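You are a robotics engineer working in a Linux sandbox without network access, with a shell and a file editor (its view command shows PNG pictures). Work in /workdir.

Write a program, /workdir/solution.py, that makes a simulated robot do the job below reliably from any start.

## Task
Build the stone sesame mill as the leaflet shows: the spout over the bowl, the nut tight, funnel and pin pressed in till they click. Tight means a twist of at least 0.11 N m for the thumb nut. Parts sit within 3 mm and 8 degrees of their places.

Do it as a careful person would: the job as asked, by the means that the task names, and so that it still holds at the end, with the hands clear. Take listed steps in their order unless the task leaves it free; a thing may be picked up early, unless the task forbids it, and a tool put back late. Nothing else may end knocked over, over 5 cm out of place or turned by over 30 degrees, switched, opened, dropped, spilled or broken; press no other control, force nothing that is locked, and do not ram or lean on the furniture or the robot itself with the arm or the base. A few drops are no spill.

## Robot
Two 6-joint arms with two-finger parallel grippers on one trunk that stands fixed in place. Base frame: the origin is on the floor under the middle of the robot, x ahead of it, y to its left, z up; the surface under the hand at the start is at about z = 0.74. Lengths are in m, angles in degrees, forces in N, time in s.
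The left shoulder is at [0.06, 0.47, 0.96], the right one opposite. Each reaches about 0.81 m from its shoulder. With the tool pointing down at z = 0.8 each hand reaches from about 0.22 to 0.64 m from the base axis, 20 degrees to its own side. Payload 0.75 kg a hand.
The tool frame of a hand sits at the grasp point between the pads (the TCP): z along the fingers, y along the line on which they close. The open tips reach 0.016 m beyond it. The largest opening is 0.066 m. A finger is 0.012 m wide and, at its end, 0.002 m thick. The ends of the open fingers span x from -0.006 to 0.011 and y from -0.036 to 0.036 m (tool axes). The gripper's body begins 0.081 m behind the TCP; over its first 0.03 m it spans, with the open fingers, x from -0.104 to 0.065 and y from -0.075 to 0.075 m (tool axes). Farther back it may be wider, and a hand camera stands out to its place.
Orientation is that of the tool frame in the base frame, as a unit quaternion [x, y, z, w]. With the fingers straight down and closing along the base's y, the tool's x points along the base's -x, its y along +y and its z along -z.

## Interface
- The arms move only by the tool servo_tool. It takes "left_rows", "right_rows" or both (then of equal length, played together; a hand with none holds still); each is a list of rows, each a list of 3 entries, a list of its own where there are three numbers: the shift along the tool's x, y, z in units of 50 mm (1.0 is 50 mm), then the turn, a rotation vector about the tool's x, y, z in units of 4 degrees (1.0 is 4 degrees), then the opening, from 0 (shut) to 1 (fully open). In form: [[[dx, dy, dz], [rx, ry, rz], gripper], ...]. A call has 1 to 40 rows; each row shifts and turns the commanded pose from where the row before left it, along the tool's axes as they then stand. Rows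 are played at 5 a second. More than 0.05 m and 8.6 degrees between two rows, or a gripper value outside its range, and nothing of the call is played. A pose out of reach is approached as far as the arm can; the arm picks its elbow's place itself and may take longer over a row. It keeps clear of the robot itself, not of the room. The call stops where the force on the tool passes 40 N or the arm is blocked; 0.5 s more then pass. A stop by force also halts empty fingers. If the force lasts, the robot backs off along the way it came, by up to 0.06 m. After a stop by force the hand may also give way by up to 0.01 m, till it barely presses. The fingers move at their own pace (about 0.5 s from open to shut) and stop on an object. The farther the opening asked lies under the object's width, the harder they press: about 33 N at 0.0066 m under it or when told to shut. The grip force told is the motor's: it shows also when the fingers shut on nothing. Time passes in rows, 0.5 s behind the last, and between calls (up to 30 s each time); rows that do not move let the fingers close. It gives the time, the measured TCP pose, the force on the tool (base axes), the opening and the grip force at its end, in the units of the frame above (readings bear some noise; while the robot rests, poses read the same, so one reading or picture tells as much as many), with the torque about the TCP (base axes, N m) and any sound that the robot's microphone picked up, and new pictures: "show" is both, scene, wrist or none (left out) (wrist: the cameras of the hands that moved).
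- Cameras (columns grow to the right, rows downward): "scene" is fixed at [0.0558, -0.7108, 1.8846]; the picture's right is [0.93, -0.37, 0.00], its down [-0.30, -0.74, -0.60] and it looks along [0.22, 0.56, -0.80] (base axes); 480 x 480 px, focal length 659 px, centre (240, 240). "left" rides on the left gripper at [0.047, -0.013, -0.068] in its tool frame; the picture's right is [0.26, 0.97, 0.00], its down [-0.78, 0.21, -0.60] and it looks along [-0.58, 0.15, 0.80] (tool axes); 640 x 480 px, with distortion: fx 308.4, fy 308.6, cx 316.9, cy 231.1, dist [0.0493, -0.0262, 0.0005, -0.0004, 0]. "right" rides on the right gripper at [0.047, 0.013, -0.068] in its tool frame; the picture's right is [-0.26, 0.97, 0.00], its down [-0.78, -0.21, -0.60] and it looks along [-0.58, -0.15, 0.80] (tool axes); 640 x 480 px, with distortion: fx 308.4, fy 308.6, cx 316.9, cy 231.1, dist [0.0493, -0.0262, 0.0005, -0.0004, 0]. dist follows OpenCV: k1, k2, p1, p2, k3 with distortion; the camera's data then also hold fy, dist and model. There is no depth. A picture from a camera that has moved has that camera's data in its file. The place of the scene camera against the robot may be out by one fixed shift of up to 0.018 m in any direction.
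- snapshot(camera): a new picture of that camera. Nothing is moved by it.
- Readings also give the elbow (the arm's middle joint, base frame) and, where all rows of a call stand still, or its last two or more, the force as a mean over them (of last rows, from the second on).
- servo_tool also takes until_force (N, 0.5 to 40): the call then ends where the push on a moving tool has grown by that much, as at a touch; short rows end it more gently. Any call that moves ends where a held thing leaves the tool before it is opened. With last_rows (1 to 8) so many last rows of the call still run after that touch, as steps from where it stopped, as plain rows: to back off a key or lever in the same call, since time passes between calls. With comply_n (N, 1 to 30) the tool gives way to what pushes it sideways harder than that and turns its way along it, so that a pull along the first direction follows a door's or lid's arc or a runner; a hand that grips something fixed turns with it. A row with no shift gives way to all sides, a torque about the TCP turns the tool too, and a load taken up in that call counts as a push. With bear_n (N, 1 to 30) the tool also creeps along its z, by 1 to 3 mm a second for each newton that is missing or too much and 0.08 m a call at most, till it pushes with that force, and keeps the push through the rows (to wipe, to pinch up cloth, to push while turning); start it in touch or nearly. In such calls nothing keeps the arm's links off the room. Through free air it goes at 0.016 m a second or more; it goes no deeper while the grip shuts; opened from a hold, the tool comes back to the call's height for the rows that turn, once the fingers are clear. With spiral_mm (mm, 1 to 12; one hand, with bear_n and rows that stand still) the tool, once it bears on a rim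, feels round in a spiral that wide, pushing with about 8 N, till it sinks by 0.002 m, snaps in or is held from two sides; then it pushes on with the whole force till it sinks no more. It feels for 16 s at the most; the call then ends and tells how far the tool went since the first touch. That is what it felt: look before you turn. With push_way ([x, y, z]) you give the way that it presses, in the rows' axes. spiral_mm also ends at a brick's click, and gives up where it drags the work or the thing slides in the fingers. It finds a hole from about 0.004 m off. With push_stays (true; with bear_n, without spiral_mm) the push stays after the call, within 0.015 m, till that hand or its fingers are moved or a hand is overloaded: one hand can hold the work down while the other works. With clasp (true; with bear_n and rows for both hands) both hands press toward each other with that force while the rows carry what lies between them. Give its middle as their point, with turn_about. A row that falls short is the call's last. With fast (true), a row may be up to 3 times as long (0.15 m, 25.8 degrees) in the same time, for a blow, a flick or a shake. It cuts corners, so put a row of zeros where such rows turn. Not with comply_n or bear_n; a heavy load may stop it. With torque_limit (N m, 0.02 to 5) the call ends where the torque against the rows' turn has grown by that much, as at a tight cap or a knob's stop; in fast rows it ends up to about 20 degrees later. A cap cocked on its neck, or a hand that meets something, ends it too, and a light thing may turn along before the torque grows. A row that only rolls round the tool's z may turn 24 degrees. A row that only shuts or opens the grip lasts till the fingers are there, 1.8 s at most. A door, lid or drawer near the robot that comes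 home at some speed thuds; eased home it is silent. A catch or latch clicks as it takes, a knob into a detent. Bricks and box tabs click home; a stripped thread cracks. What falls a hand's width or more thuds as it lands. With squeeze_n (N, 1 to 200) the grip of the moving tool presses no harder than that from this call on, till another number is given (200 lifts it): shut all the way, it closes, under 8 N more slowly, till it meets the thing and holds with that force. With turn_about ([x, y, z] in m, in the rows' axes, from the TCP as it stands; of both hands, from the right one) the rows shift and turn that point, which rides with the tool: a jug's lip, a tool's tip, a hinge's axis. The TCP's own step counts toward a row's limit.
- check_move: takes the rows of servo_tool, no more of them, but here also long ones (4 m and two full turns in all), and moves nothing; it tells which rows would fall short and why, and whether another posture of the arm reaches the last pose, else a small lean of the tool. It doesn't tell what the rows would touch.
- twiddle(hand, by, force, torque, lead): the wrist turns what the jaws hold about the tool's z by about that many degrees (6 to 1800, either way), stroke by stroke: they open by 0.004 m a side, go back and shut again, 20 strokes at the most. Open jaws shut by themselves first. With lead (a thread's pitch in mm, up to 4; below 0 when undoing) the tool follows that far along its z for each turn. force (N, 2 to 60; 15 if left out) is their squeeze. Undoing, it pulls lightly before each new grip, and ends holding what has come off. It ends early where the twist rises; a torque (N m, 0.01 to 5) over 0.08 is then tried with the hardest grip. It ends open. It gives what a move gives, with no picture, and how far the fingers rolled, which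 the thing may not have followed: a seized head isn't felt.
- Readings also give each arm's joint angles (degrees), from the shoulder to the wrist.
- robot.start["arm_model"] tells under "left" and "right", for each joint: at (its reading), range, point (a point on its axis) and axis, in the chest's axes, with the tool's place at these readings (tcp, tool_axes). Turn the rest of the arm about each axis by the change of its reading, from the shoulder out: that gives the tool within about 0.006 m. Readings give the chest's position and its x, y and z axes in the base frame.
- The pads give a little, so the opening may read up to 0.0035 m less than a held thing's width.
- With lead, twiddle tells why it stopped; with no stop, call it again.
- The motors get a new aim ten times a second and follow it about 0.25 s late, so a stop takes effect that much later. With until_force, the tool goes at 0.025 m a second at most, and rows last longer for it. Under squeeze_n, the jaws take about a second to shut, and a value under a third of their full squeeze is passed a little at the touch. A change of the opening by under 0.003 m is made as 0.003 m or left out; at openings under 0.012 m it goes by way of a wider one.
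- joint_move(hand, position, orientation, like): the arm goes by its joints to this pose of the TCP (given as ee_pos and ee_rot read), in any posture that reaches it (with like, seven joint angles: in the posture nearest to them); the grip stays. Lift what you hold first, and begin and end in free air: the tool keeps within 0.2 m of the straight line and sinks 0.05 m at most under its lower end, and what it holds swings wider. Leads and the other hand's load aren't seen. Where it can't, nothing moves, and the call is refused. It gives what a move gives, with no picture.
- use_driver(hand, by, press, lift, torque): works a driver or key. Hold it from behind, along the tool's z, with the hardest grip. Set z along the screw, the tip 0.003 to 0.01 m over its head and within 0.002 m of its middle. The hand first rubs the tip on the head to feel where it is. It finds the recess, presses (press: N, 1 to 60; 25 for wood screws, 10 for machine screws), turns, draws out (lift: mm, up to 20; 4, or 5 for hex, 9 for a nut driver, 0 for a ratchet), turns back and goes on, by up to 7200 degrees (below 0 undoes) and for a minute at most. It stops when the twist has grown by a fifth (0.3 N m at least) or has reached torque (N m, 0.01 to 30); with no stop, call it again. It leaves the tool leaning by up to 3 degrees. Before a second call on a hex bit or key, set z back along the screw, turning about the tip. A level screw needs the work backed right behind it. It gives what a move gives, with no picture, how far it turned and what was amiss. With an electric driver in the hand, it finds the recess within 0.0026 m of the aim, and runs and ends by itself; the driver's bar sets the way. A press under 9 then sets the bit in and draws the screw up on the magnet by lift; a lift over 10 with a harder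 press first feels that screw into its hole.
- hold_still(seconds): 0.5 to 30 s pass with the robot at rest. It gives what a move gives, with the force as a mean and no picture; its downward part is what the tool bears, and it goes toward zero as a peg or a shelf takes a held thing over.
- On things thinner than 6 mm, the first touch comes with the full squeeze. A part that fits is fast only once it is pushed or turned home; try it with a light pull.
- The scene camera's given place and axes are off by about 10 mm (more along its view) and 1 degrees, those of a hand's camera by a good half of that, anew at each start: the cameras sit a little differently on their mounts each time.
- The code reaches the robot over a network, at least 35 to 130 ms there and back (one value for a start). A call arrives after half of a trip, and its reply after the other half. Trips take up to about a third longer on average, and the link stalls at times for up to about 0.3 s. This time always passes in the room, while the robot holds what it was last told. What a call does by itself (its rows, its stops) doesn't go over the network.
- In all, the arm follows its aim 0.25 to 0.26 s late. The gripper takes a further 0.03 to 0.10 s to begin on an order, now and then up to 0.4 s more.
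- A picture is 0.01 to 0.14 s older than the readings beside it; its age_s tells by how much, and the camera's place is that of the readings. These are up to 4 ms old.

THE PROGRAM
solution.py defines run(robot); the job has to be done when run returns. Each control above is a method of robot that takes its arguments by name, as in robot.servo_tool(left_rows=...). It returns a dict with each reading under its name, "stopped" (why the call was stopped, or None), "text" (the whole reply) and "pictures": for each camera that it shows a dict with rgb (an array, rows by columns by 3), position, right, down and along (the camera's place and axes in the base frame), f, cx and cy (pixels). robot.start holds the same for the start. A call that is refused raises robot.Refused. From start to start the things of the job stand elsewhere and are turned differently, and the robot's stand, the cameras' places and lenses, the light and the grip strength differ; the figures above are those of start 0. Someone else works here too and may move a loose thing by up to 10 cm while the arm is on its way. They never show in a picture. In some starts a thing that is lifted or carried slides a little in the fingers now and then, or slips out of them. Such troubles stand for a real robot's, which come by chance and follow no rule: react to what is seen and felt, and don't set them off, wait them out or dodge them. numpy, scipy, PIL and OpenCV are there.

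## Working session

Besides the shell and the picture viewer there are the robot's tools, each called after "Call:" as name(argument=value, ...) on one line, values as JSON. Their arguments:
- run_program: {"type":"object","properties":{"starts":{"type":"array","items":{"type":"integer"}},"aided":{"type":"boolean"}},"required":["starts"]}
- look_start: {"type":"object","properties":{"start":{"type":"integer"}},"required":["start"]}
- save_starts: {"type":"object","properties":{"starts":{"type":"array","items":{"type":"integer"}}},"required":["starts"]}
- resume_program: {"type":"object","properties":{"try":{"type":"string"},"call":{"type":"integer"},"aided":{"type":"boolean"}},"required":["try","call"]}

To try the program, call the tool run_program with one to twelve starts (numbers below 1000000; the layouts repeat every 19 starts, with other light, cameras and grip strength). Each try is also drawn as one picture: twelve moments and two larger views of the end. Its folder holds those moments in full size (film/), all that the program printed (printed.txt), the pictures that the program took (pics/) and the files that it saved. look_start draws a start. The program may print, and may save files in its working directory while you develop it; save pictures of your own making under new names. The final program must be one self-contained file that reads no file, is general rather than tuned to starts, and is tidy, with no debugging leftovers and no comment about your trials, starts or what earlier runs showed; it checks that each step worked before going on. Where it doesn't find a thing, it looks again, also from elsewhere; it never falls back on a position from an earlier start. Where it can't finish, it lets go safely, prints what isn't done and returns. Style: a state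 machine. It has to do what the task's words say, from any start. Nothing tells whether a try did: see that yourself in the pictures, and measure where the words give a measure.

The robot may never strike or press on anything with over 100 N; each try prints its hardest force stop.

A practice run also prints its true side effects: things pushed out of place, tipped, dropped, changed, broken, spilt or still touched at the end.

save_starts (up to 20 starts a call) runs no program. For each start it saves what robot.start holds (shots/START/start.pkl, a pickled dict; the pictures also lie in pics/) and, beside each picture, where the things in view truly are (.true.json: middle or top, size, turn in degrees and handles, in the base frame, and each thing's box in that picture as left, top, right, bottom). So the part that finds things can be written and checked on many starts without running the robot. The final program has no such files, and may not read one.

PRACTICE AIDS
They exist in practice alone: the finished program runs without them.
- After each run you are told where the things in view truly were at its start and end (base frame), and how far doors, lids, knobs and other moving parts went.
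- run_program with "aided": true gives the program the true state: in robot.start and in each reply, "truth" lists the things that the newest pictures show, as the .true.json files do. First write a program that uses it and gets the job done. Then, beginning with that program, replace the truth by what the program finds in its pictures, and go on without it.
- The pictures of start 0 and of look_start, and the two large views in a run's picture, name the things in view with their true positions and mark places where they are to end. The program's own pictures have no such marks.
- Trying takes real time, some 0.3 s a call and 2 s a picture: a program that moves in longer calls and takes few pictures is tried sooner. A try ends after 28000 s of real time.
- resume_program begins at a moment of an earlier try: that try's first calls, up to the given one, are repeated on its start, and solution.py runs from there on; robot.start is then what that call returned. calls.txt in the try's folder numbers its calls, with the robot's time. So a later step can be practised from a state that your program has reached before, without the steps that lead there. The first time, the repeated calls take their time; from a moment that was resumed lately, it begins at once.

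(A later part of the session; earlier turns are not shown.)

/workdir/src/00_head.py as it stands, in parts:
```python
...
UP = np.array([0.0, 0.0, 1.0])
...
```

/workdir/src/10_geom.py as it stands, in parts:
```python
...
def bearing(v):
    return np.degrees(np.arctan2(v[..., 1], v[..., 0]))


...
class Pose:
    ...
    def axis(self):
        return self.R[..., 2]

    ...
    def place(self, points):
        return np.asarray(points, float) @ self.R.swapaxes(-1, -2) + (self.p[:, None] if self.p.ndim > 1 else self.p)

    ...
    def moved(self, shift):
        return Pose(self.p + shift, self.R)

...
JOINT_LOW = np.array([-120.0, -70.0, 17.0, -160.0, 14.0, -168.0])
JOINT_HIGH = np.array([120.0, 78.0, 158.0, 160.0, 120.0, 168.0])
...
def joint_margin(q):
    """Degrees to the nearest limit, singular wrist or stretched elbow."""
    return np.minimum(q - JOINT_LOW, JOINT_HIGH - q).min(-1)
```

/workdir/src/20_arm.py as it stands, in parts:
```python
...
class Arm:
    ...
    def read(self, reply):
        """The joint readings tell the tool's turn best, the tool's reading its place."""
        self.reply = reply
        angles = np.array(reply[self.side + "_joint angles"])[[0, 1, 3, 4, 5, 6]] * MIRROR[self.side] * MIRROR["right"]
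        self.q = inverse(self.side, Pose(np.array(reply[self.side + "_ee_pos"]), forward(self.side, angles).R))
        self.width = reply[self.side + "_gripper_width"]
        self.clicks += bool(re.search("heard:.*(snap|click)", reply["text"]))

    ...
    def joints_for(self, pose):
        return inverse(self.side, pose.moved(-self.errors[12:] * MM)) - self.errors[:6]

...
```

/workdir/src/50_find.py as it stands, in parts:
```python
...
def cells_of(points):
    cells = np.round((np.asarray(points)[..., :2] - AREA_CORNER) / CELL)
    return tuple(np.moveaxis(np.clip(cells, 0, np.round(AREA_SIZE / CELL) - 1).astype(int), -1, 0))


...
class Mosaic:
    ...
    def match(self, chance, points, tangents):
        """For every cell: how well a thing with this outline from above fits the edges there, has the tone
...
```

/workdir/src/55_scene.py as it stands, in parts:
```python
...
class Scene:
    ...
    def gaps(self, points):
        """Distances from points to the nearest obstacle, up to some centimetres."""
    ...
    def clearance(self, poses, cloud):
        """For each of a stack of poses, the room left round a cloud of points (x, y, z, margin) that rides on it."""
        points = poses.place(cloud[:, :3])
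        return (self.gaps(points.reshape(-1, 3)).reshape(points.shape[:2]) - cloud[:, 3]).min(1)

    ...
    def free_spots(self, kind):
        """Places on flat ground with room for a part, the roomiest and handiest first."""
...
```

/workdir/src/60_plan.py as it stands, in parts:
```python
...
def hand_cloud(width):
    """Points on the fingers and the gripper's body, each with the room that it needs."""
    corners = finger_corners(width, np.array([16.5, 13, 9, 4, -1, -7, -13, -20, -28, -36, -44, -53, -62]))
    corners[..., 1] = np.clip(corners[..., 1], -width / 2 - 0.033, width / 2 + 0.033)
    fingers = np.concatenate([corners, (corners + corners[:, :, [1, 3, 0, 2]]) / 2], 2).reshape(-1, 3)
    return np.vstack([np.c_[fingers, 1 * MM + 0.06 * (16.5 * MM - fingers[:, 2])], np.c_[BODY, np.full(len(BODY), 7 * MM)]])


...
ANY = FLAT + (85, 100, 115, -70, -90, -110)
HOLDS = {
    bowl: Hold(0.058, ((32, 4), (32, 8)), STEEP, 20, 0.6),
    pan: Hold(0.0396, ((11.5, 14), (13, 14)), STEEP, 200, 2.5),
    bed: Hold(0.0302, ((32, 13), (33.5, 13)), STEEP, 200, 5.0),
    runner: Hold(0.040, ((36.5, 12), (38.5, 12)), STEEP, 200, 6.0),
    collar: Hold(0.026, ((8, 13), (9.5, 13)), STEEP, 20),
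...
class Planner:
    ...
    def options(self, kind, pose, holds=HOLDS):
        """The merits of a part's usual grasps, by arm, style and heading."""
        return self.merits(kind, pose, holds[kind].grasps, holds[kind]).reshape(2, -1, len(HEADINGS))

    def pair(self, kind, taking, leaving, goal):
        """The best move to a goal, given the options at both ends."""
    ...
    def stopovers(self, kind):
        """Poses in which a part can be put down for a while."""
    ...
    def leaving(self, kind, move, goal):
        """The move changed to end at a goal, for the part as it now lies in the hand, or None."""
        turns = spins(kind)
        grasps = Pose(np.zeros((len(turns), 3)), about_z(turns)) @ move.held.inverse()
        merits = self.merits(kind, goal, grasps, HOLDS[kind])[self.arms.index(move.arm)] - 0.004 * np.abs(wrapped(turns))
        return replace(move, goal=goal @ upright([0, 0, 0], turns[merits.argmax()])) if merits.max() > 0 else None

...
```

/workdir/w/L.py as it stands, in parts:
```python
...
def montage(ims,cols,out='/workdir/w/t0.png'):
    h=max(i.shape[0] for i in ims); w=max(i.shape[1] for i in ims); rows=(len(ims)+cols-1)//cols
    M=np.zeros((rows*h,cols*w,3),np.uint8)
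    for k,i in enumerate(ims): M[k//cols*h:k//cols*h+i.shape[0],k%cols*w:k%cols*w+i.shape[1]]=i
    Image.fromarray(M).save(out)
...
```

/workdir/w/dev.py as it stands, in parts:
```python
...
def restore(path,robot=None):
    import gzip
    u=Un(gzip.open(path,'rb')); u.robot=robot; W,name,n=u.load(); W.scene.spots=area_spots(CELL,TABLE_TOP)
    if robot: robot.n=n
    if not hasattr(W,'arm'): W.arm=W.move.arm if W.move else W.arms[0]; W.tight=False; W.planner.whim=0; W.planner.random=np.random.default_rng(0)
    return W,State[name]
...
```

```bash
cd /workdir; cat w/dev.py; cat src/45_fit.py
```

```text
import pickle, time, os, json
np.set_printoptions(precision=4, suppress=True, linewidth=170)
def plog(*a):
    with open('log.txt','a') as f: print(*a,file=f)
TRUTH={}
class Tap:
    "counts calls and keeps the truth"
    def __init__(s,robot):
        s.r=robot; s.start=robot.start; s.Refused=robot.Refused; s.n=0; s.note(robot.start); s.pics=[]
    def note(s,rep):
        for t in rep.get('truth',[]) or []: TRUTH[t['name']]=t
    def __getattr__(s,name):
        f=getattr(s.r,name)
        def call(**kw):
            if s.n>1500: raise RuntimeError('too many calls')
            rep=f(**kw); s.n+=1; s.note(rep)
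            t=rep.get('text','')
            odd=[l for l in t.split('\n') if not l.startswith(('left_','right_','chest','time','taken')) and 'joints allow' not in l and 'stops so far' not in l]
            if odd or rep.get('stopped'): plog('   call',s.n,name,odd or rep.get('stopped'))
            return rep
        return call
def strip(arm):
    a=object.__new__(Arm); a.__dict__.update({k:v for k,v in arm.__dict__.items() if k not in('robot','reply')}); return a
def dumpviews(name,arms,views,**extra):
    A={a.side:{k:v for k,v in a.__dict__.items() if k not in('robot','reply','mount')}|{'mount':(a.mount.p,a.mount.R)} for a in arms}
    V=[dict(side=v.arm.side,K=v.K,rgb=cv2.imencode('.png',v.rgb)[1],q=v.q,width=v.width) for v in views]
    pickle.dump(dict(arms=A,views=V,truth=dict(TRUTH),**extra),open(name,'wb'))
def loadviews(name):
    D=pickle.load(open(name,'rb')); arms={}
    for s,d in D['arms'].items():
        a=object.__new__(Arm); a.load=0; a.__dict__.update(d); a.mount=Pose(*d['mount']); arms[s]=a
    V=[]
    for d in D['views']:
        v=object.__new__(View); v.arm=arms[d['side']]; v.K=d['K']; v.rgb=cv2.imdecode(d['rgb'],1); v.q=d['q']; v.width=d['width']; V.append(v)
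    return arms,V,D

T0=time.time(); KEEP=[]; HERE='/workdir/w/'
TN={bowl:'sesame bowl',pan:'catch pan',bed:'furrowed millstone',runner:'runner stone',collar:'brass collar',nut:'thumb nut',funnel:'copper funnel',pin:'handle pin',grip:'wooden grip'}
KINDS={k.name:k for k in FIXED+LOOSE}
def st(arm,tag): plog('     ',tag,'lag',(arm.lag*1e3).round(1),'dq',(arm.q-arm.goal).round(2),'F',arm.reply[arm.side+'_force'],'M',arm.reply[arm.side+'_moment'],'w %.1f'%(arm.width*1e3),'n',arm.robot.n)
def truth_rel(W,kinds):
    if 'truth' not in W.robot.start: return
    W.robot.snapshot(camera='scene')
    if 'mill base' not in TRUTH: plog('   no base in truth'); return
    b=TRUTH['mill base']; B=upright(np.array(b['centre'])-about_z(b['yaw'])[:,0]*.035-[0,0,.086],b['yaw'])
    plog('   TRUTH base',b['centre'],b['yaw'],b['tilt'],*['| %s %s yaw %.0f tilt %d'%(n,(B.local(t['centre'])*1e3).round(0),wrapped(t['yaw']-b['yaw']),t['tilt']) for n,t in TRUTH.items() if n in [TN[k] for k in kinds]])
class Pk(pickle.Pickler):
    def persistent_id(s,o):
        if isinstance(o,Kind): return ('kind',o.name)
        if isinstance(o,Tap): return ('robot',)
        if isinstance(o,State): return ('state',o.name)
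        if isinstance(o,type) and o.__name__ in ('Pose','Arm','Scene','Planner','Move','Builder','View','Fit'): return ('class',o.__name__)
class Un(pickle.Unpickler):
    robot=None
    def persistent_load(s,i): return KINDS[i[1]] if i[0]=='kind' else State[i[1]] if i[0]=='state' else s.robot if i[0]=='robot' else globals()[i[1]]
def light(W):
    for a in W.arms: a.reply={k:v for k,v in a.reply.items() if k!='pictures'}
def checkpoint(W,state):
    if state.name in ('CHOOSE','TIGHTEN','ENTER','PRESS','FINISH','RECOVER','PLAN'):
        light(W); os.makedirs('ck',exist_ok=True)
        import gzip
        with gzip.open('ck/%d_%s_%s.pkl'%(W.robot.n,state.name,W.kind.name.split()[0] if W.kind else ''),'wb',1) as f:
            spots=W.scene.spots; W.scene.spots=None
            try: Pk(f).dump((W,state.name,W.robot.n))
            except Exception as e: plog('   no checkpoint',e)
            W.scene.spots=spots
def restore(path,robot=None):
    import gzip
    u=Un(gzip.open(path,'rb')); u.robot=robot; W,name,n=u.load(); W.scene.spots=area_spots(CELL,TABLE_TOP)
    if robot: robot.n=n
    if not hasattr(W,'arm'): W.arm=W.move.arm if W.move else W.arms[0]; W.tight=False; W.planner.whim=0; W.planner.random=np.random.default_rng(0)
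    return W,State[name]
def dumpkeep(W):
    views=list({id(v):v for _,_,vs in KEEP for v in vs}.values())
    dumpviews('v.pkl',W.arms,views,keep=[(k.name,(p.p,p.R),[[id(x) for x in views].index(id(v)) for v in vs]) for k,p,vs in KEEP])
def sideviews(W):
    kind,arm=W.kind,W.move.arm
    if kind not in (nut,funnel,pin,grip): return
    ob=W.partner(arm); sg=1 if ob.side=='right' else -1; vs=[]; part=arm.pose@W.move.held; W.scene.poses[kind]=part
    for tl in W.planner.vantages(ob,part.p,.2,[(10*sg,45),(-35*sg,45)]):
        W.go(ob,ob.joints_for(tl)); vs.append(ob.snapshot())
    W.park(ob); plog('   expected off',((part.p-W.move.goal.p)*1e3).round(1))
    W.refit(kind,vs,freedom(1.5,1.5,1,1),1); W.refit(SEATS[kind].on,vs,freedom(1,1,.2,.5),1)
def devrun(robot):
    robot=Tap(robot); path=open(HERE+'resume.txt').read().strip()
    W,state=restore(path,robot) if path else (Builder(robot),State.SURVEY)
    try: W.run(state)
    except Exception as e:
        import traceback; plog('CRASH',traceback.format_exc()); print('CRASH',repr(e))
    finally: dumpkeep(W)
# ---------------------------------------------------------------- fitting a shape to pictures

OPPONENTS = np.array([[0.12, 0.21, 0.06], [0.6, -0.6, 0.0], [0.25, 0.25, -0.5]]).T


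@dataclass
class Fit:
    pose: Pose
    support: float
    count: int


def freedom(shift, lift, tilt, spin, axis=UP):
    """Columns of likely shifts (mm) and turns (degrees): across and along an axis, and about it."""
    frame = swing(UP, axis)
    return block_diag(frame * np.array([shift, shift, lift]) * MM, frame * np.radians([tilt, tilt, spin]))


def nudged(pose, pivot, change):
    return pose.turned(turn(np.degrees(change[3:])), pivot).moved(change[:3])


def edge_strips(shape, pose, view, camera, reach, others=(), only_wires=False):
    """For each visible piece of edge: the contrast across it at offsets of up to `reach` pixels,
    and how far it moves, in pixels, as the shape shifts and turns about its middle."""
    middle = pose.place([0, 0, shape.height / 2])
    scale = np.linalg.norm(camera.p - middle) / view.K[0, 0]
    points, tangents, wired = shape.edges(pose.local(camera.p), max(6 * scale, shape.radius / 20, shape.wire_length / 100))
    points, tangents = pose.place(points), tangents @ pose.R.T
    local = camera.local(points)
    pixels = view.pixels(local)
    along = (view.pixels(camera.local(points + 0.2 * scale * tangents)) - pixels) / 0.2
    keep = view.shows(pixels) & (local[:, 2] > 0.02) & (np.linalg.norm(along, axis=1) > 0.3) & (wired | (not only_wires))
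    for other, place in others:
        keep[keep] = ~other.hides(place.local(points[keep]), place.local(camera.p))
    if not keep.any():
        return np.zeros((0, 2 * reach + 1)), np.zeros((0, 6))
    points, local, pixels, along = points[keep], local[keep], pixels[keep], unit(along[keep])
    across = np.c_[-along[:, 1], along[:, 0]]
    line = pixels[:, None] + np.arange(-reach - 1, reach + 2)[:, None] * across[:, None]
    strip = sample(view.rgb, line[:, :, None] + np.array([-2.4, -1.2, 0, 1.2, 2.4])[:, None] * along[:, None, None])
    strip = strip.mean(2) @ OPPONENTS
    contrast = np.linalg.norm(strip[:, 2:] - strip[:, :-2], axis=2) * view.shows(line[:, 1:-1])
    gain = across * view.K.diagonal()[:2] / local[:, 2:]
    by_shift = np.c_[gain, -(gain * local[:, :2]).sum(1) / local[:, 2]] @ camera.R.T
    return contrast, np.c_[by_shift, np.cross(points - middle, by_shift)]


def gather_strips(shape, pose, sights, reach, others=(), only_wires=False):
    strips = [edge_strips(shape, pose, view, camera, reach, others, only_wires) for view, camera in sights]
    return np.vstack([np.zeros((0, 2 * reach + 1))] + [s[0] for s in strips]), np.vstack([np.zeros((0, 6))] + [s[1] for s in strips])


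def edge_likeness(contrast):
    """Near 1 on the ridge of a clear edge, near 0 on plain or evenly grainy ground."""
    usual = np.median(contrast, axis=1, keepdims=True)
    ridge = contrast / (ndimage.maximum_filter1d(contrast, 5, axis=1) + 1e-6)
    return ridge ** 2 * contrast ** 2 / (contrast ** 2 + (2.5 + 1.5 * usual) ** 2)


def search_step(likeness, slopes, random):
    """The change, in units of the allowed spread, that brings most of the pieces onto edges."""
    reach, rows = likeness.shape[1] // 2, np.arange(len(likeness))
    tries = random.normal(size=(500, slopes.shape[1])) * random.uniform(0.2, 1.3, (500, 1))
    tries[0] = 0
    for blur in (2.0, 1.5, 1.2, 0.9, 0.7, 0.5):
        table = np.pad(ndimage.gaussian_filter1d(likeness, blur, axis=1, mode="constant"), ((0, 0), (1, 1)))
        table /= np.percentile(table.max(1), 80) + 1e-6
        columns = np.clip(tries @ slopes.T + reach + 1.5, 0, 2 * reach + 2).astype(int)
        merit = table[rows, columns].mean(1) - 0.006 * (tries ** 2).sum(1)
        best = tries[np.argsort(-merit)[:24]]
        jitter = np.linalg.cholesky(np.linalg.inv(slopes.T @ slopes / len(slopes) / (0.5 * blur) ** 2
                                                  + 6 * np.eye(slopes.shape[1])))
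        tries = np.vstack([best, np.repeat(best, 8, 0) + random.normal(size=(192, len(jitter))) @ jitter.T])
    return best[0]


def nearest_ridge(contrast, reach):
    """Offset of the strongest edge within `reach` pixels of each piece, and how clear it is."""
    centre, rows = contrast.shape[1] // 2, np.arange(len(contrast))
    offsets = np.arange(-reach, reach + 1)
    peak = centre + offsets[(contrast[:, centre + offsets] * np.exp(-0.5 * (offsets / reach) ** 2)).argmax(1)]
    before, at, after = (contrast[rows, peak + k] for k in (-1, 0, 1))
    offset = peak - centre + np.clip(0.5 * (after - before) / np.maximum(2 * at - before - after, 1e-6), -0.5, 0.5)
    return offset, edge_likeness(contrast)[rows, peak] * (at >= np.maximum(before, after))


def gleam(pose, sights):
    """How clearly the pin stands out along its length from the ground on both sides; its edges mirror that ground."""
    marks = []
    for view, camera in sights:
        seen = camera.inverse() @ pose
        axis = seen.place(np.r_[2:10:3, 20:54:4][:, None] * UP * MM)
        across = unit(np.cross(seen.axis, axis))[:, None] * np.array([-9, -7.5, -2, 0, 2, 7.5, 9])[:, None] * MM
        pixels = view.pixels(axis[:, None] + across)
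        tones = log_tones(sample(view.rgb, pixels))[view.shows(pixels).all(1)] * [6, 6, 1]
        left, right = (tones[:, 2:5].mean(1) - side.mean(1) for side in (tones[:, :2], tones[:, 5:]))
        marks += list(np.sqrt(np.clip((left * right).sum(1), 0, 1)))
    return np.percentile(marks or [0], 35)


def fit_shape(shape, guess, sights, spread, others=(), searches=2):
    """Moves a shape from a guess, by about `spread`, till its edges lie on those in the pictures.

    `sights` pairs each view with its camera's pose in the frame of the guess.
    """
    random = np.random.default_rng(0)
    pose, gone = guess, np.zeros(spread.shape[1])
    for stage in range(searches + (2 if searches == 1 else 3)):
        contrast, slopes = gather_strips(shape, pose, sights, 16 if stage < searches else 6, others)
        if len(contrast) < 8:
            return Fit(guess, 0.0, 0)
        slopes = slopes @ spread
        if stage < searches:
            some = random.permutation(len(slopes))[:400]
            step = 0.5 ** stage * search_step(edge_likeness(contrast[some]), 0.5 ** stage * slopes[some], random)
        else:
            offset, clear = nearest_ridge(contrast, 2)
            step = np.zeros_like(gone)
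            for _ in range(5):
                weight = clear / (1 + ((offset - slopes @ step) / 0.7) ** 2) * min(1.0, 40 / len(clear)) / 0.5 ** 2
                normal = slopes.T @ (weight[:, None] * slopes) + np.eye(len(gone))
                step = np.linalg.solve(normal, slopes.T @ (weight * offset) - gone)
        gone = gone + step
        pose = nudged(pose, pose.place([0, 0, shape.height / 2]), spread @ step)
    support = np.mean(clear * np.exp(-0.5 * ((offset - slopes @ step) / 0.8) ** 2))
    return Fit(pose, support + (0.25 * gleam(pose, sights) if shape is PIN else 0), len(clear))


def best_spin(shape, pose, sights, period, others=()):
    """Turns a shape about its axis to where its wires lie best on edges."""
    def merit(angle):
        contrast, _ = gather_strips(shape, pose @ upright([0, 0, 0], angle), sights, 6, others, only_wires=True)
        return np.minimum(contrast[:, 5:8].max(1), 25).sum() / (len(contrast) + 5)

    return pose @ upright([0, 0, 0], max(np.arange(0, period, 4.0), key=merit))


def in_room(views):
    return [(view, view.camera) for view in views]
```

```bash
cd /workdir; export OMP_NUM_THREADS=1; python -c "
exec(open('w/L.py').read())
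ims=[]
for n in (9,11,14,26,40,43,46,48):
    f=glob.glob('runs/033_start52/pics/%03d_*.png'%n)[0]; im=np.array(Image.open(f).convert('RGB').resize((400,300))); cv2.putText(im,str(n),(5,20),0,.7,(255,0,0),2); ims.append(im)
fs=sorted(glob.glob('runs/033_start52/pics/*.png'))
print([f[-13:] for f in fs[:32]])
for f in fs[21:25]:
    im=np.array(Image.open(f).convert('RGB').resize((400,300))); cv2.putText(im,f[-13:],(5,20),0,.7,(255,0,0),2); ims.append(im)
montage(ims,4)
"
```

```text
['/000_left.png', '000_right.png', '000_scene.png', '/006_left.png', '/009_left.png', '/011_left.png', '/014_left.png', '/016_left.png', '/019_left.png', '/021_left.png', '/024_left.png', '/026_left.png', '030_right.png', '033_right.png', '035_right.png', '038_right.png', '040_right.png', '043_right.png', '046_right.png', '048_right.png', '051_right.png', '054_right.png', '056_right.png', '059_right.png', '/063_left.png', '/065_left.png', '/068_left.png', '072_right.png', '075_right.png', '077_right.png', '080_right.png', '/084_left.png']
```

View /workdir/w/t0.png

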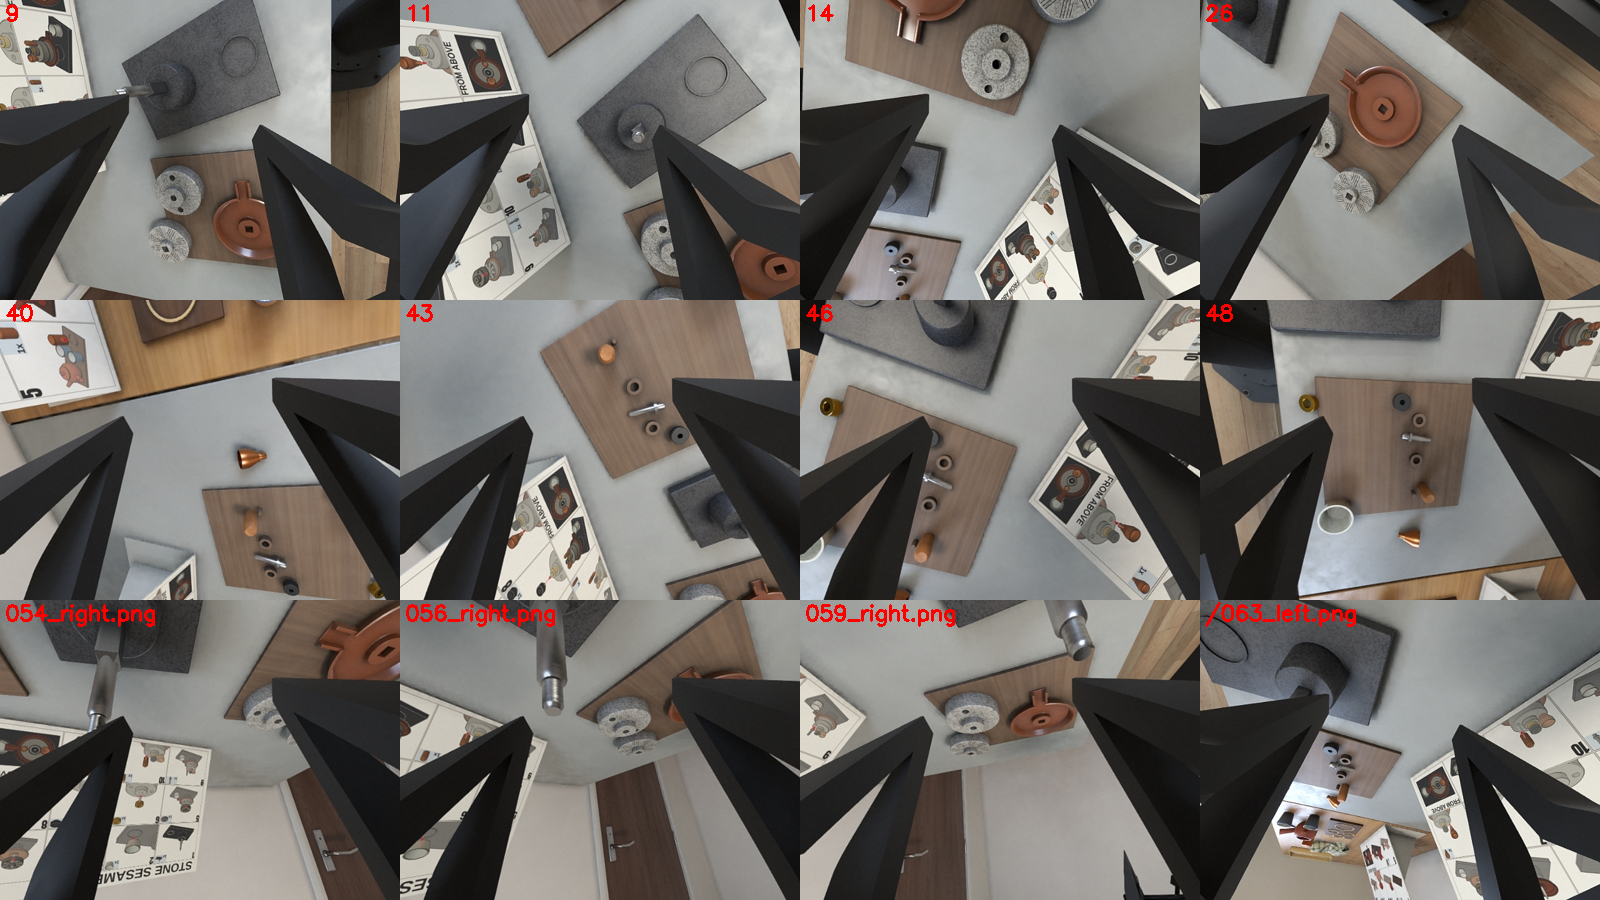

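```bash
cd /workdir; cat > w/s2.py <<'E'
import re,glob,sys,collections
import numpy as np
R=collections.defaultdict(lambda:([],[]))
for f in sorted(sum([glob.glob(f'/workdir/runs/{r}_start*/log.txt') for r in sys.argv[1:]],[])):
    for l in open(f):
        m=re.match(r'   inspect (.*) (left|right) sup ([\d.]+) moved \[(.*?)\].*hover (\S+) \[(.*?)\] \[(.*?)\]',l)
        if m:
            p=np.array(m[6].split(),float); t=np.array(m[7].split(','),float); mv=np.linalg.norm(np.array(m[4].split(),float))
            ok=np.linalg.norm(p-t)<(.022 if m[1]=='catch pan' else .012)
            R[m[1]][ok].append((float(m[3]),round(mv,1),f.split('/')[-2][-2:]))
for k,(bad,good) in R.items():
    print(k,'good n',len(good),sorted(good)[:9]); print('     bad n',len(bad),sorted(bad)[::-1][:10])
E
python w/s2.py 029 030 033
```

```text
Traceback (most recent call last):
  File "/workdir/w/s2.py", line 10, in <module>
    R[m[1]][ok].append((float(m[3]),round(mv,1),f.split('/')[-2][-2:]))
    ~~~~~~~^^^^
TypeError: tuple indices must be integers or slices, not numpy.bool
```

```bash
cd /workdir; export OMP_NUM_THREADS=1; ls runs/033_start51/ck runs/033_start55/ck runs/033_start54/ck| grep -i 'PLAN_funnel' | head -30 | tr '\n' ' '; cat > w/t11.py <<'E'
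exec(open('/workdir/w/L.py').read())
for run,ck in (('51','603'),('55','527'),('54','547')):
    W,s=restore(f'runs/033_start{run}/ck/{ck}_PLAN_funnel.pkl'); P=W.planner; kind=funnel
    seat=W.seat(kind); taking,leaving=P.options(kind,W.scene.poses[kind]),P.options(kind,seat)
    print(run,'taking',[(a,ANY[k%len(ANY)],k//len(ANY),int((taking[a,k]>0).sum())) for a in (0,1) for k in range(taking.shape[1]) if taking[a,k].max()>0])
    print('   leaving',[(a,ANY[k%len(ANY)],k//len(ANY),int((leaving[a,k]>0).sum())) for a in (0,1) for k in range(taking.shape[1]) if leaving[a,k].max()>0])
    print('   spots',np.round(W.scene.free_spots(kind),3).tolist())
    so=list(P.stopovers(kind)); print('   stopovers',len(so))
    for st_ in so[:12]:
        there=P.options(kind,st_); print('    ',st_.p.round(3),round(bearing(st_.axis)),'%.1f %.1f'%(P.pair(kind,taking,there,st_).worth,P.pair(kind,there,leaving,seat).worth))
E
python w/t11.py
```

```text
603_PLAN_funnel.pkl 609_PLAN_funnel.pkl 613_PLAN_funnel.pkl 617_PLAN_funnel.pkl 621_PLAN_funnel.pkl 625_PLAN_funnel.pkl 629_PLAN_funnel.pkl 645_PLAN_funnel.pkl 547_PLAN_funnel.pkl 550_PLAN_funnel.pkl 552_PLAN_funnel.pkl 554_PLAN_funnel.pkl 556_PLAN_funnel.pkl 558_PLAN_funnel.pkl 560_PLAN_funnel.pkl 562_PLAN_funnel.pkl 527_PLAN_funnel.pkl 533_PLAN_funnel.pkl 537_PLAN_funnel.pkl 541_PLAN_funnel.pkl 545_PLAN_funnel.pkl 549_PLAN_funnel.pkl 553_PLAN_funnel.pkl 557_PLAN_funnel.pkl 51 taking [(1, 28, 0, 5), (1, 35, 0, 5), (1, 40, 0, 5), (1, 45, 0, 5), (1, 50, 0, 5), (1, 55, 0, 5), (1, 60, 0, 5), (1, -15, 0, 1), (1, -28, 0, 5), (1, 66, 0, 5), (1, 73, 0, 5), (1, -40, 0, 5), (1, -48, 0, 5), (1, -56, 0, 5), (1, 85, 0, 5), (1, 100, 0, 2), (1, 115, 0, 2), (1, -70, 0, 5), (1, -90, 0, 5), (1, -110, 0, 4), (1, 20, 1, 1), (1, 28, 1, 5), (1, 35, 1, 5), (1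, 40, 1, 5), (1, 45, 1, 5), (1, 50, 1, 5), (1, 55, 1, 5), (1, 60, 1, 5), (1, -15, 1, 3), (1, -28, 1, 5), (1, 66, 1, 7), (1, 73, 1, 6), (1, -40, 1, 5), (1, -48, 1, 5), (1, -56, 1, 5), (1, 85, 1, 6), (1, 100, 1, 3), (1, 115, 1, 2), (1, -70, 1, 6), (1, -90, 1, 7), (1, -110, 1, 5)]
   leaving [(0, 0, 0, 14), (0, 10, 0, 9), (0, 20, 0, 9), (0, 28, 0, 9), (0, 35, 0, 9), (0, 40, 0, 9), (0, 45, 0, 9), (0, 50, 0, 8), (0, 55, 0, 8), (0, 60, 0, 8), (0, -15, 0, 9), (0, -28, 0, 9), (0, 66, 0, 9), (0, 73, 0, 8), (0, -40, 0, 9), (0, -48, 0, 8), (0, -56, 0, 8), (0, 85, 0, 7), (0, 100, 0, 6), (0, 115, 0, 3), (0, -70, 0, 9), (0, -90, 0, 7), (0, -110, 0, 2), (0, 0, 1, 16), (0, 10, 1, 9), (0, 20, 1, 10), (0, 28, 1, 10), (0, 35, 1, 10), (0, 40, 1, 10), (0, 45, 1, 9), (0, 50, 1, 8), (0, 55, 1, 8), (0, 60, 1, 8), (0, -15, 1, 9), (0, -28, 1, 9), (0, 66, 1, 9), (0, 73, 1, 8), (0, -40, 1, 9), (0, -48, 1, 8), (0, -56, 1, 8), (0, 85, 1, 7), (0, 100, 1, 6), (0, 115, 1, 4), (0, -70, 1, 9), (0, -90, 1, 7), (0, -110, 1, 2)]
   spots [[0.648, 0.138, 0.74], [0.524, 0.306, 0.74], [0.452, 0.342, 0.74], [0.642, 0.058, 0.74], [0.56, 0.378, 0.74]]
   stopovers 30
     [0.627 0.138 0.744] 0 -6.1 4.9
     [0.638 0.12  0.744] 60 -6.1 4.5
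     [0.658 0.12  0.744] 120 -6.1 5.6
     [0.669 0.138 0.744] 180 -6.1 -6.0
     [0.658 0.156 0.744] -120 -6.1 4.1
     [0.638 0.156 0.744] -60 -6.1 4.6
     [0.503 0.306 0.752] 0 -6.1 5.8
     [0.514 0.288 0.752] 60 -6.1 5.9
     [0.534 0.288 0.752] 120 -6.1 5.9
     [0.545 0.306 0.752] 180 -6.1 5.8
     [0.534 0.324 0.752] -120 -6.1 5.8
     [0.514 0.324 0.752] -60 -6.1 5.8
55 taking [(1, 35, 0, 5), (1, 40, 0, 5), (1, 45, 0, 5), (1, 50, 0, 5), (1, 55, 0, 5), (1, 60, 0, 5), (1, 66, 0, 5), (1, 73, 0, 5), (1, -48, 0, 2), (1, -56, 0, 5), (1, 85, 0, 5), (1, 100, 0, 3), (1, 115, 0, 3), (1, -70, 0, 5), (1, -90, 0, 5), (1, -110, 0, 4), (1, 35, 1, 5), (1, 40, 1, 5), (1, 45, 1, 5), (1, 50, 1, 5), (1, 55, 1, 5), (1, 60, 1, 5), (1, 66, 1, 6), (1, 73, 1, 6), (1, -48, 1, 5), (1, -56, 1, 5), (1, 85, 1, 6), (1, 100, 1, 5), (1, 115, 1, 5), (1, -70, 1, 6), (1, -90, 1, 7), (1, -110, 1, 4)]
   leaving [(0, 20, 0, 1), (0, 28, 0, 1), (0, 35, 0, 1), (0, 40, 0, 1), (0, 45, 0, 1), (0, 50, 0, 1), (0, 55, 0, 1), (0, 60, 0, 1), (0, -28, 0, 1), (0, 66, 0, 1), (0, -40, 0, 1), (0, -48, 0, 1), (0, -56, 0, 1), (0, -70, 0, 1), (0, 20, 1, 1), (0, 28, 1, 1), (0, 35, 1, 1), (0, 40, 1, 1), (0, 45, 1, 1), (0, 50, 1, 1), (0, 55, 1, 1), (0, 60, 1, 1), (0, -28, 1, 1), (0, 66, 1, 1), (0, -40, 1, 1), (0, -48, 1, 1), (0, -56, 1, 1), (0, -70, 1, 1)]
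   spots [[0.566, 0.184, 0.74], [0.484, 0.336, 0.74], [0.404, 0.334, 0.74], [0.486, 0.19, 0.74], [0.444, 0.406, 0.74]]
   stopovers 30
     [0.545 0.184 0.746] 0 -6.1 4.6
     [0.556 0.166 0.746] 60 -6.1 5.6
     [0.576 0.166 0.746] 120 -6.1 5.7
     [0.587 0.184 0.746] 180 -6.1 5.7
     [0.576 0.202 0.746] -120 -6.1 5.1
     [0.556 0.202 0.746] -60 -6.1 4.0
     [0.463 0.336 0.753] 0 -6.1 5.7
     [0.474 0.318 0.753] 60 -6.1 5.8
     [0.494 0.318 0.753] 120 -6.1 5.8
     [0.505 0.336 0.753] 180 -6.1 5.7
     [0.494 0.354 0.753] -120 -6.1 5.8
     [0.474 0.354 0.753] -60 -6.1 5.7
54 taking []
   leaving [(0, 0, 0, 14), (0, 10, 0, 14), (0, 20, 0, 10), (0, 28, 0, 9), (0, 35, 0, 9), (0, 40, 0, 9), (0, 45, 0, 8), (0, 50, 0, 8), (0, 55, 0, 8), (0, 60, 0, 9), (0, -15, 0, 11), (0, -28, 0, 9), (0, 66, 0, 9), (0, 73, 0, 9), (0, -40, 0, 9), (0, -48, 0, 8), (0, -56, 0, 8), (0, 85, 0, 8), (0, 100, 0, 7), (0, 115, 0, 3), (0, -70, 0, 9), (0, -90, 0, 8), (0, -110, 0, 2), (0, 0, 1, 16), (0, 10, 1, 14), (0, 20, 1, 12), (0, 28, 1, 11), (0, 35, 1, 11), (0, 40, 1, 11), (0, 45, 1, 9), (0, 50, 1, 9), (0, 55, 1, 9), (0, 60, 1, 10), (0, -15, 1, 12), (0, -28, 1, 10), (0, 66, 1, 10), (0, 73, 1, 10), (0, -40, 1, 10), (0, -48, 1, 9), (0, -56, 1, 9), (0, 85, 1, 8), (0, 100, 1, 7), (0, 115, 1, 5), (0, -70, 1, 10), (0, -90, 1, 8), (1, 55, 0, 1), (1, 60, 0, 1), (1, 66, 0, 1), (1, -56, 0, 1), (1, -70, 0, 1), (1, 55, 1, 1), (1, 60, 1, 1), (1, 66, 1, 1), (1, -56, 1, 1), (1, -70, 1, 1)]
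   spots [[0.468, 0.33, 0.74], [0.312, 0.09, 0.74], [0.314, 0.186, 0.74], [0.398, 0.37, 0.74], [0.312, 0.01, 0.74]]
   stopovers 30
     [0.447 0.33  0.753] 0 -6.2 5.8
     [0.458 0.312 0.753] 60 -6.1 5.9
     [0.478 0.312 0.753] 120 -6.1 5.9
     [0.489 0.33  0.753] 180 -6.2 5.8
     [0.478 0.348 0.753] -120 -6.1 5.9
     [0.458 0.348 0.753] -60 -6.2 5.8
     [0.291 0.09  0.746] 0 -6.3 5.7
     [0.302 0.072 0.746] 60 -6.2 5.8
     [0.322 0.072 0.746] 120 -6.4 5.6
     [0.333 0.09  0.746] 180 -6.3 5.7
     [0.322 0.108 0.746] -120 -6.2 5.8
     [0.302 0.108 0.746] -60 -6.2 5.8
```

```bash
cd /workdir; export OMP_NUM_THREADS=1; sed -i 's/R\[m\[1\]\]\[ok\]/R[m[1]][int(ok)]/' w/s2.py; python w/s2.py 029 030 033; cat > w/t12.py <<'E'
exec(open('/workdir/w/L.py').read())
W,s=restore(f'runs/033_start54/ck/547_PLAN_funnel.pkl'); P=W.planner; kind=funnel; S=W.scene
pose=S.poses[kind]; hold=HOLDS[kind]; tools=pose@hold.grasps
print('clutter',[round(float(S.clutter[cells_of([x,.03,0])]),3) for x in np.arange(.6,.8,.02)])
rise=P.rise(kind,pose); print('rise',rise)
for arm in W.arms:
    low,high=arm.joints_for(tools),arm.joints_for(tools.moved(rise*UP))
    m=np.minimum(joint_margin(low),joint_margin(high)); el=np.minimum(low,high)[:,2]-JOINT_LOW[2]
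    ok=np.flatnonzero((m>0)&(el>0)); print(arm.side,len(ok))
    wide=hand_cloud(hold.opening)
    c=S.clearance(tools[ok],wide)
    bare=copy.copy(S); bare.poses={k:p for k,p in S.poses.items() if k not in W.built}
    c2=bare.clearance(tools[ok],wide)
    for k in np.argsort(-c2)[:8]:
        j=ok[k]; pts=tools[j].place(wide[:,:3]); g=S.gaps(pts)-wide[:,3]; w=g.argmin()
        print('  lean',ANY[j//36%len(ANY)],'head',j%36*10,'margin %.0f el %.0f'%(m[j],el[j]),'room %.1f bare %.1f'%(c[k]*1e3,c2[k]*1e3),'worst',pts[w].round(3),(wide[w,:3]*1e3).round(0),'axis',tools[j].axis.round(2))
print(JOINT_LOW,JOINT_HIGH)
E
python w/t12.py; cat src/10_geom.py | sed -n 75,131p
```

```text
bowl good n 44 [(0.36, np.float64(0.7), '43'), (0.36, np.float64(0.9), '41'), (0.38, np.float64(0.2), '43'), (0.41, np.float64(0.6), '60'), (0.44, np.float64(0.5), '29'), (0.45, np.float64(0.2), '34'), (0.45, np.float64(0.5), '57'), (0.45, np.float64(0.7), '36'), (0.46, np.float64(0.8), '34')]
     bad n 12 [(0.65, np.float64(0.2), '52'), (0.62, np.float64(0.6), '52'), (0.62, np.float64(0.4), '52'), (0.62, np.float64(0.3), '52'), (0.62, np.float64(0.2), '52'), (0.61, np.float64(0.2), '52'), (0.6, np.float64(0.2), '52'), (0.59, np.float64(0.3), '52'), (0.43, np.float64(1.3), '56'), (0.04, np.float64(23.8), '41')]
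catch pan good n 36 [(0.42, np.float64(1.2), '59'), (0.43, np.float64(0.5), '32'), (0.44, np.float64(0.9), '53'), (0.45, np.float64(1.8), '39'), (0.46, np.float64(0.7), '45'), (0.46, np.float64(47.2), '59'), (0.47, np.float64(0.2), '59'), (0.48, np.float64(0.5), '60'), (0.48, np.float64(1.4), '58')]
     bad n 8 [(0.28, np.float64(1.8), '28'), (0.28, np.float64(0.4), '28'), (0.27, np.float64(3.5), '28'), (0.27, np.float64(0.8), '28'), (0.27, np.float64(0.7), '28'), (0.27, np.float64(0.4), '28'), (0.25, np.float64(0.3), '28'), (0.1, np.float64(2.9), '28')]
furrowed stone good n 40 [(0.35, np.float64(0.4), '47'), (0.36, np.float64(0.9), '36'), (0.37, np.float64(0.4), '54'), (0.37, np.float64(0.5), '32'), (0.37, np.float64(0.5), '60'), (0.37, np.float64(19.9), '42'), (0.38, np.float64(0.7), '39'), (0.38, np.float64(1.8), '42'), (0.4, np.float64(0.6), '59')]
     bad n 0 []
runner stone good n 32 [(0.34, np.float64(0.3), '60'), (0.39, np.float64(0.6), '32'), (0.4, np.float64(0.2), '36'), (0.4, np.float64(0.3), '38'), (0.41, np.float64(0.5), '19'), (0.41, np.float64(0.5), '54'), (0.42, np.float64(0.5), '49'), (0.42, np.float64(0.9), '59'), (0.44, np.float64(0.1), '57')]
     bad n 0 []
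brass collar good n 35 [(0.4, np.float64(3.5), '34'), (0.41, np.float64(6.1), '53'), (0.42, np.float64(2.7), '43'), (0.43, np.float64(1.2), '36'), (0.44, np.float64(0.5), '62'), (0.44, np.float64(1.7), '41'), (0.45, np.float64(2.4), '19'), (0.48, np.float64(0.4), '33'), (0.48, np.float64(0.9), '54')]
     bad n 1 [(0.05, np.float64(10.7), '37')]
thumb nut good n 47 [(0.3, np.float64(0.4), '53'), (0.32, np.float64(0.5), '34'), (0.32, np.float64(0.5), '53'), (0.32, np.float64(0.6), '34'), (0.32, np.float64(0.7), '34'), (0.32, np.float64(0.8), '34'), (0.33, np.float64(0.6), '34'), (0.33, np.float64(0.7), '34'), (0.33, np.float64(0.8), '34')]
     bad n 184 [(0.45, np.float64(4.2), '25'), (0.29, np.float64(4.1), '21'), (0.27, np.float64(8.2), '21'), (0.27, np.float64(6.5), '32'), (0.27, np.float64(2.0), '21'), (0.27, np.float64(1.9), '34'), (0.27, np.float64(1.0), '34'), (0.26, np.float64(5.0), '35'), (0.26, np.float64(3.6), '23'), (0.26, np.float64(3.1), '34')]
funnel good n 51 [(0.34, np.float64(0.5), '50'), (0.35, np.float64(2.5), '57'), (0.36, np.float64(1.3), '57'), (0.39, np.float64(0.2), '51'), (0.39, np.float64(0.5), '45'), (0.39, np.float64(1.1), '43'), (0.4, np.float64(1.0), '38'), (0.41, np.float64(1.7), '47'), (0.42, np.float64(0.9), '51')]
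     bad n 6 [(0.48, np.float64(9.5), '54'), (0.24, np.float64(2.3), '54'), (0.21, np.float64(14.2), '54'), (0.15, np.float64(4.9), '50'), (0.14, np.float64(8.0), '57'), (0.14, np.float64(2.7), '50')]
handle pin good n 28 [(0.13, np.float64(2.6), '58'), (0.32, np.float64(10.0), '44'), (0.37, np.float64(8.7), '44'), (0.45, np.float64(1.4), '57'), (0.46, np.float64(2.9), '37'), (0.49, np.float64(4.2), '38'), (0.51, np.float64(3.2), '38'), (0.51, np.float64(8.4), '39'), (0.52, np.float64(1.3), '50')]
     bad n 87 [(0.58, np.float64(135.6), '58'), (0.34, np.float64(2.0), '50'), (0.33, np.float64(5.5), '58'), (0.33, np.float64(1.1), '50'), (0.32, np.float64(5.0), '50'), (0.32, np.float64(2.9), '43'), (0.31, np.float64(2.8), '43'), (0.3, np.float64(2.8), '50'), (0.3, np.float64(0.9), '43'), (0.29, np.float64(12.5), '43')]
wooden grip good n 18 [(0.39, np.float64(0.4), '57'), (0.49, np.float64(0.5), '59'), (0.5, np.float64(0.4), '37'), (0.5, np.float64(0.8), '42'), (0.52, np.float64(0.9), '46'), (0.54, np.float64(0.5), '62'), (0.55, np.float64(0.5), '41'), (0.55, np.float64(0.9), '38'), (0.55, np.float64(1.9), '59')]
     bad n 1 [(0.25, np.float64(15.1), '59')]
clutter [0.627, 0.662, 0.696, 0.731, 0.766, 0.8, 0.835, 0.869, 0.904, 0.939, 0.973]
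rise 0.034
left 204
  lean -40 head 200 margin 1 el 15 room -7.0 bare 3.5 worst [0.512 0.081 0.81 ] [ 67.   6. -90.] axis [ 0.44 -0.37 -0.82]
  lean -40 head 200 margin 0 el 14 room -7.0 bare 0.6 worst [0.507 0.048 0.818] [ 67. -28. -90.] axis [ 0.44 -0.37 -0.82]
  lean -40 head 210 margin 3 el 21 room -7.0 bare 0.3 worst [0.512 0.083 0.808] [ 67.   6. -90.] axis [ 0.42 -0.47 -0.77]
  lean -28 head 170 margin 0 el 18 room -7.0 bare -1.7 worst [0.488 0.071 0.833] [  45.    0. -130.] axis [ 0.68 -0.13 -0.72]
  lean -40 head 220 margin 4 el 26 room -6.5 bare -2.4 worst [0.512 0.085 0.806] [ 67.   6. -90.] axis [ 0.41 -0.57 -0.71]
  lean -40 head 210 margin 2 el 20 room -6.5 bare -2.4 worst [0.512 0.071 0.811] [ 67.  -6. -90.] axis [ 0.42 -0.47 -0.77]
  lean -28 head 180 margin 2 el 21 room -7.0 bare -2.7 worst [0.493 0.075 0.831] [  45.    0. -130.] axis [ 0.65 -0.21 -0.73]
  lean -48 head 230 margin 0 el 20 room -7.0 bare -4.1 worst [0.522 0.096 0.812] [ 67.   6. -90.] axis [ 0.28 -0.69 -0.67]
right 0
[-120.  -70.   17. -160.   14. -168.] [120.  78. 158. 160. 120. 168.]
    def local(self, points):
        return (np.asarray(points, float) - self.p) @ self.R

    def moved(self, shift):
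        return Pose(self.p + shift, self.R)

    def turned(self, rotation, pivot):
        return Pose(pivot + rotation @ (self.p - pivot), rotation @ self.R)

    def toward(self, other, share):
        return Pose(self.p + share * (other.p - self.p), turn(share * turn_of(other.R @ self.R.T)) @ self.R)


def upright(position, yaw=0.0):
    return Pose(np.array(position, float), about_z(yaw))


def leaning(heading, lean):
    """Tool axes whose fingers lean from straight down toward a heading, the camera behind them."""
    return about_z(heading) @ about_y(180.0 - lean)


# ---------------------------------------------------------------- arm kinematics
# Joint vectors: waist, upper arm from upright, elbow bend, forearm roll, wrist pitch, wrist roll.

SHOULDER = {"left": np.array([0.06, 0.47, 0.96]), "right": np.array([0.06, -0.47, 0.96])}
UPPER_ARM, FOREARM, HAND = 0.3059, 0.3000, 0.1997
JOINT_LOW = np.array([-120.0, -70.0, 17.0, -160.0, 14.0, -168.0])
JOINT_HIGH = np.array([120.0, 78.0, 158.0, 160.0, 120.0, 168.0])


def forward(side, q):
    waist, lift, bend, roll, pitch, spin = q.T
    upper, lower = about_z(waist) @ about_y(lift), about_z(waist) @ about_y(lift + bend)
    tool = lower @ about_z(roll) @ about_y(pitch) @ about_z(spin)
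    return Pose(SHOULDER[side] + UPPER_ARM * upper[..., 2] + FOREARM * lower[..., 2] + HAND * tool[..., 2], tool)


def inverse(side, pose):
    x, y, z = (pose.p - HAND * pose.axis - SHOULDER[side]).T
    bend = np.arccos(np.clip((x * x + y * y + z * z - UPPER_ARM ** 2 - FOREARM ** 2) / (2 * UPPER_ARM * FOREARM), -1, 1))
    lift = np.arctan2(np.hypot(x, y), z) - np.arctan2(FOREARM * np.sin(bend), UPPER_ARM + FOREARM * np.cos(bend))
    waist = np.arctan2(y, x)
    rest = about_y(-np.degrees(lift + bend)) @ about_z(-np.degrees(waist)) @ pose.R
    return np.degrees([waist, lift, bend, np.arctan2(rest[..., 1, 2], rest[..., 0, 2]),
                       np.arccos(np.clip(rest[..., 2, 2], -1, 1)), np.arctan2(rest[..., 2, 1], -rest[..., 2, 0])]).T


def jacobian(side, q):
    """Shift (m) and turn (radians) of the tool for one radian of each joint, a row for each joint."""
    pose, nudged = forward(side, q), forward(side, q + np.degrees(1e-5) * np.eye(6))
    return np.c_[nudged.p - pose.p, np.radians(turn_of(nudged.R @ pose.R.T))] / 1e-5


def joint_margin(q):
    """Degrees to the nearest limit, singular wrist or stretched elbow."""
    return np.minimum(q - JOINT_LOW, JOINT_HIGH - q).min(-1)
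```

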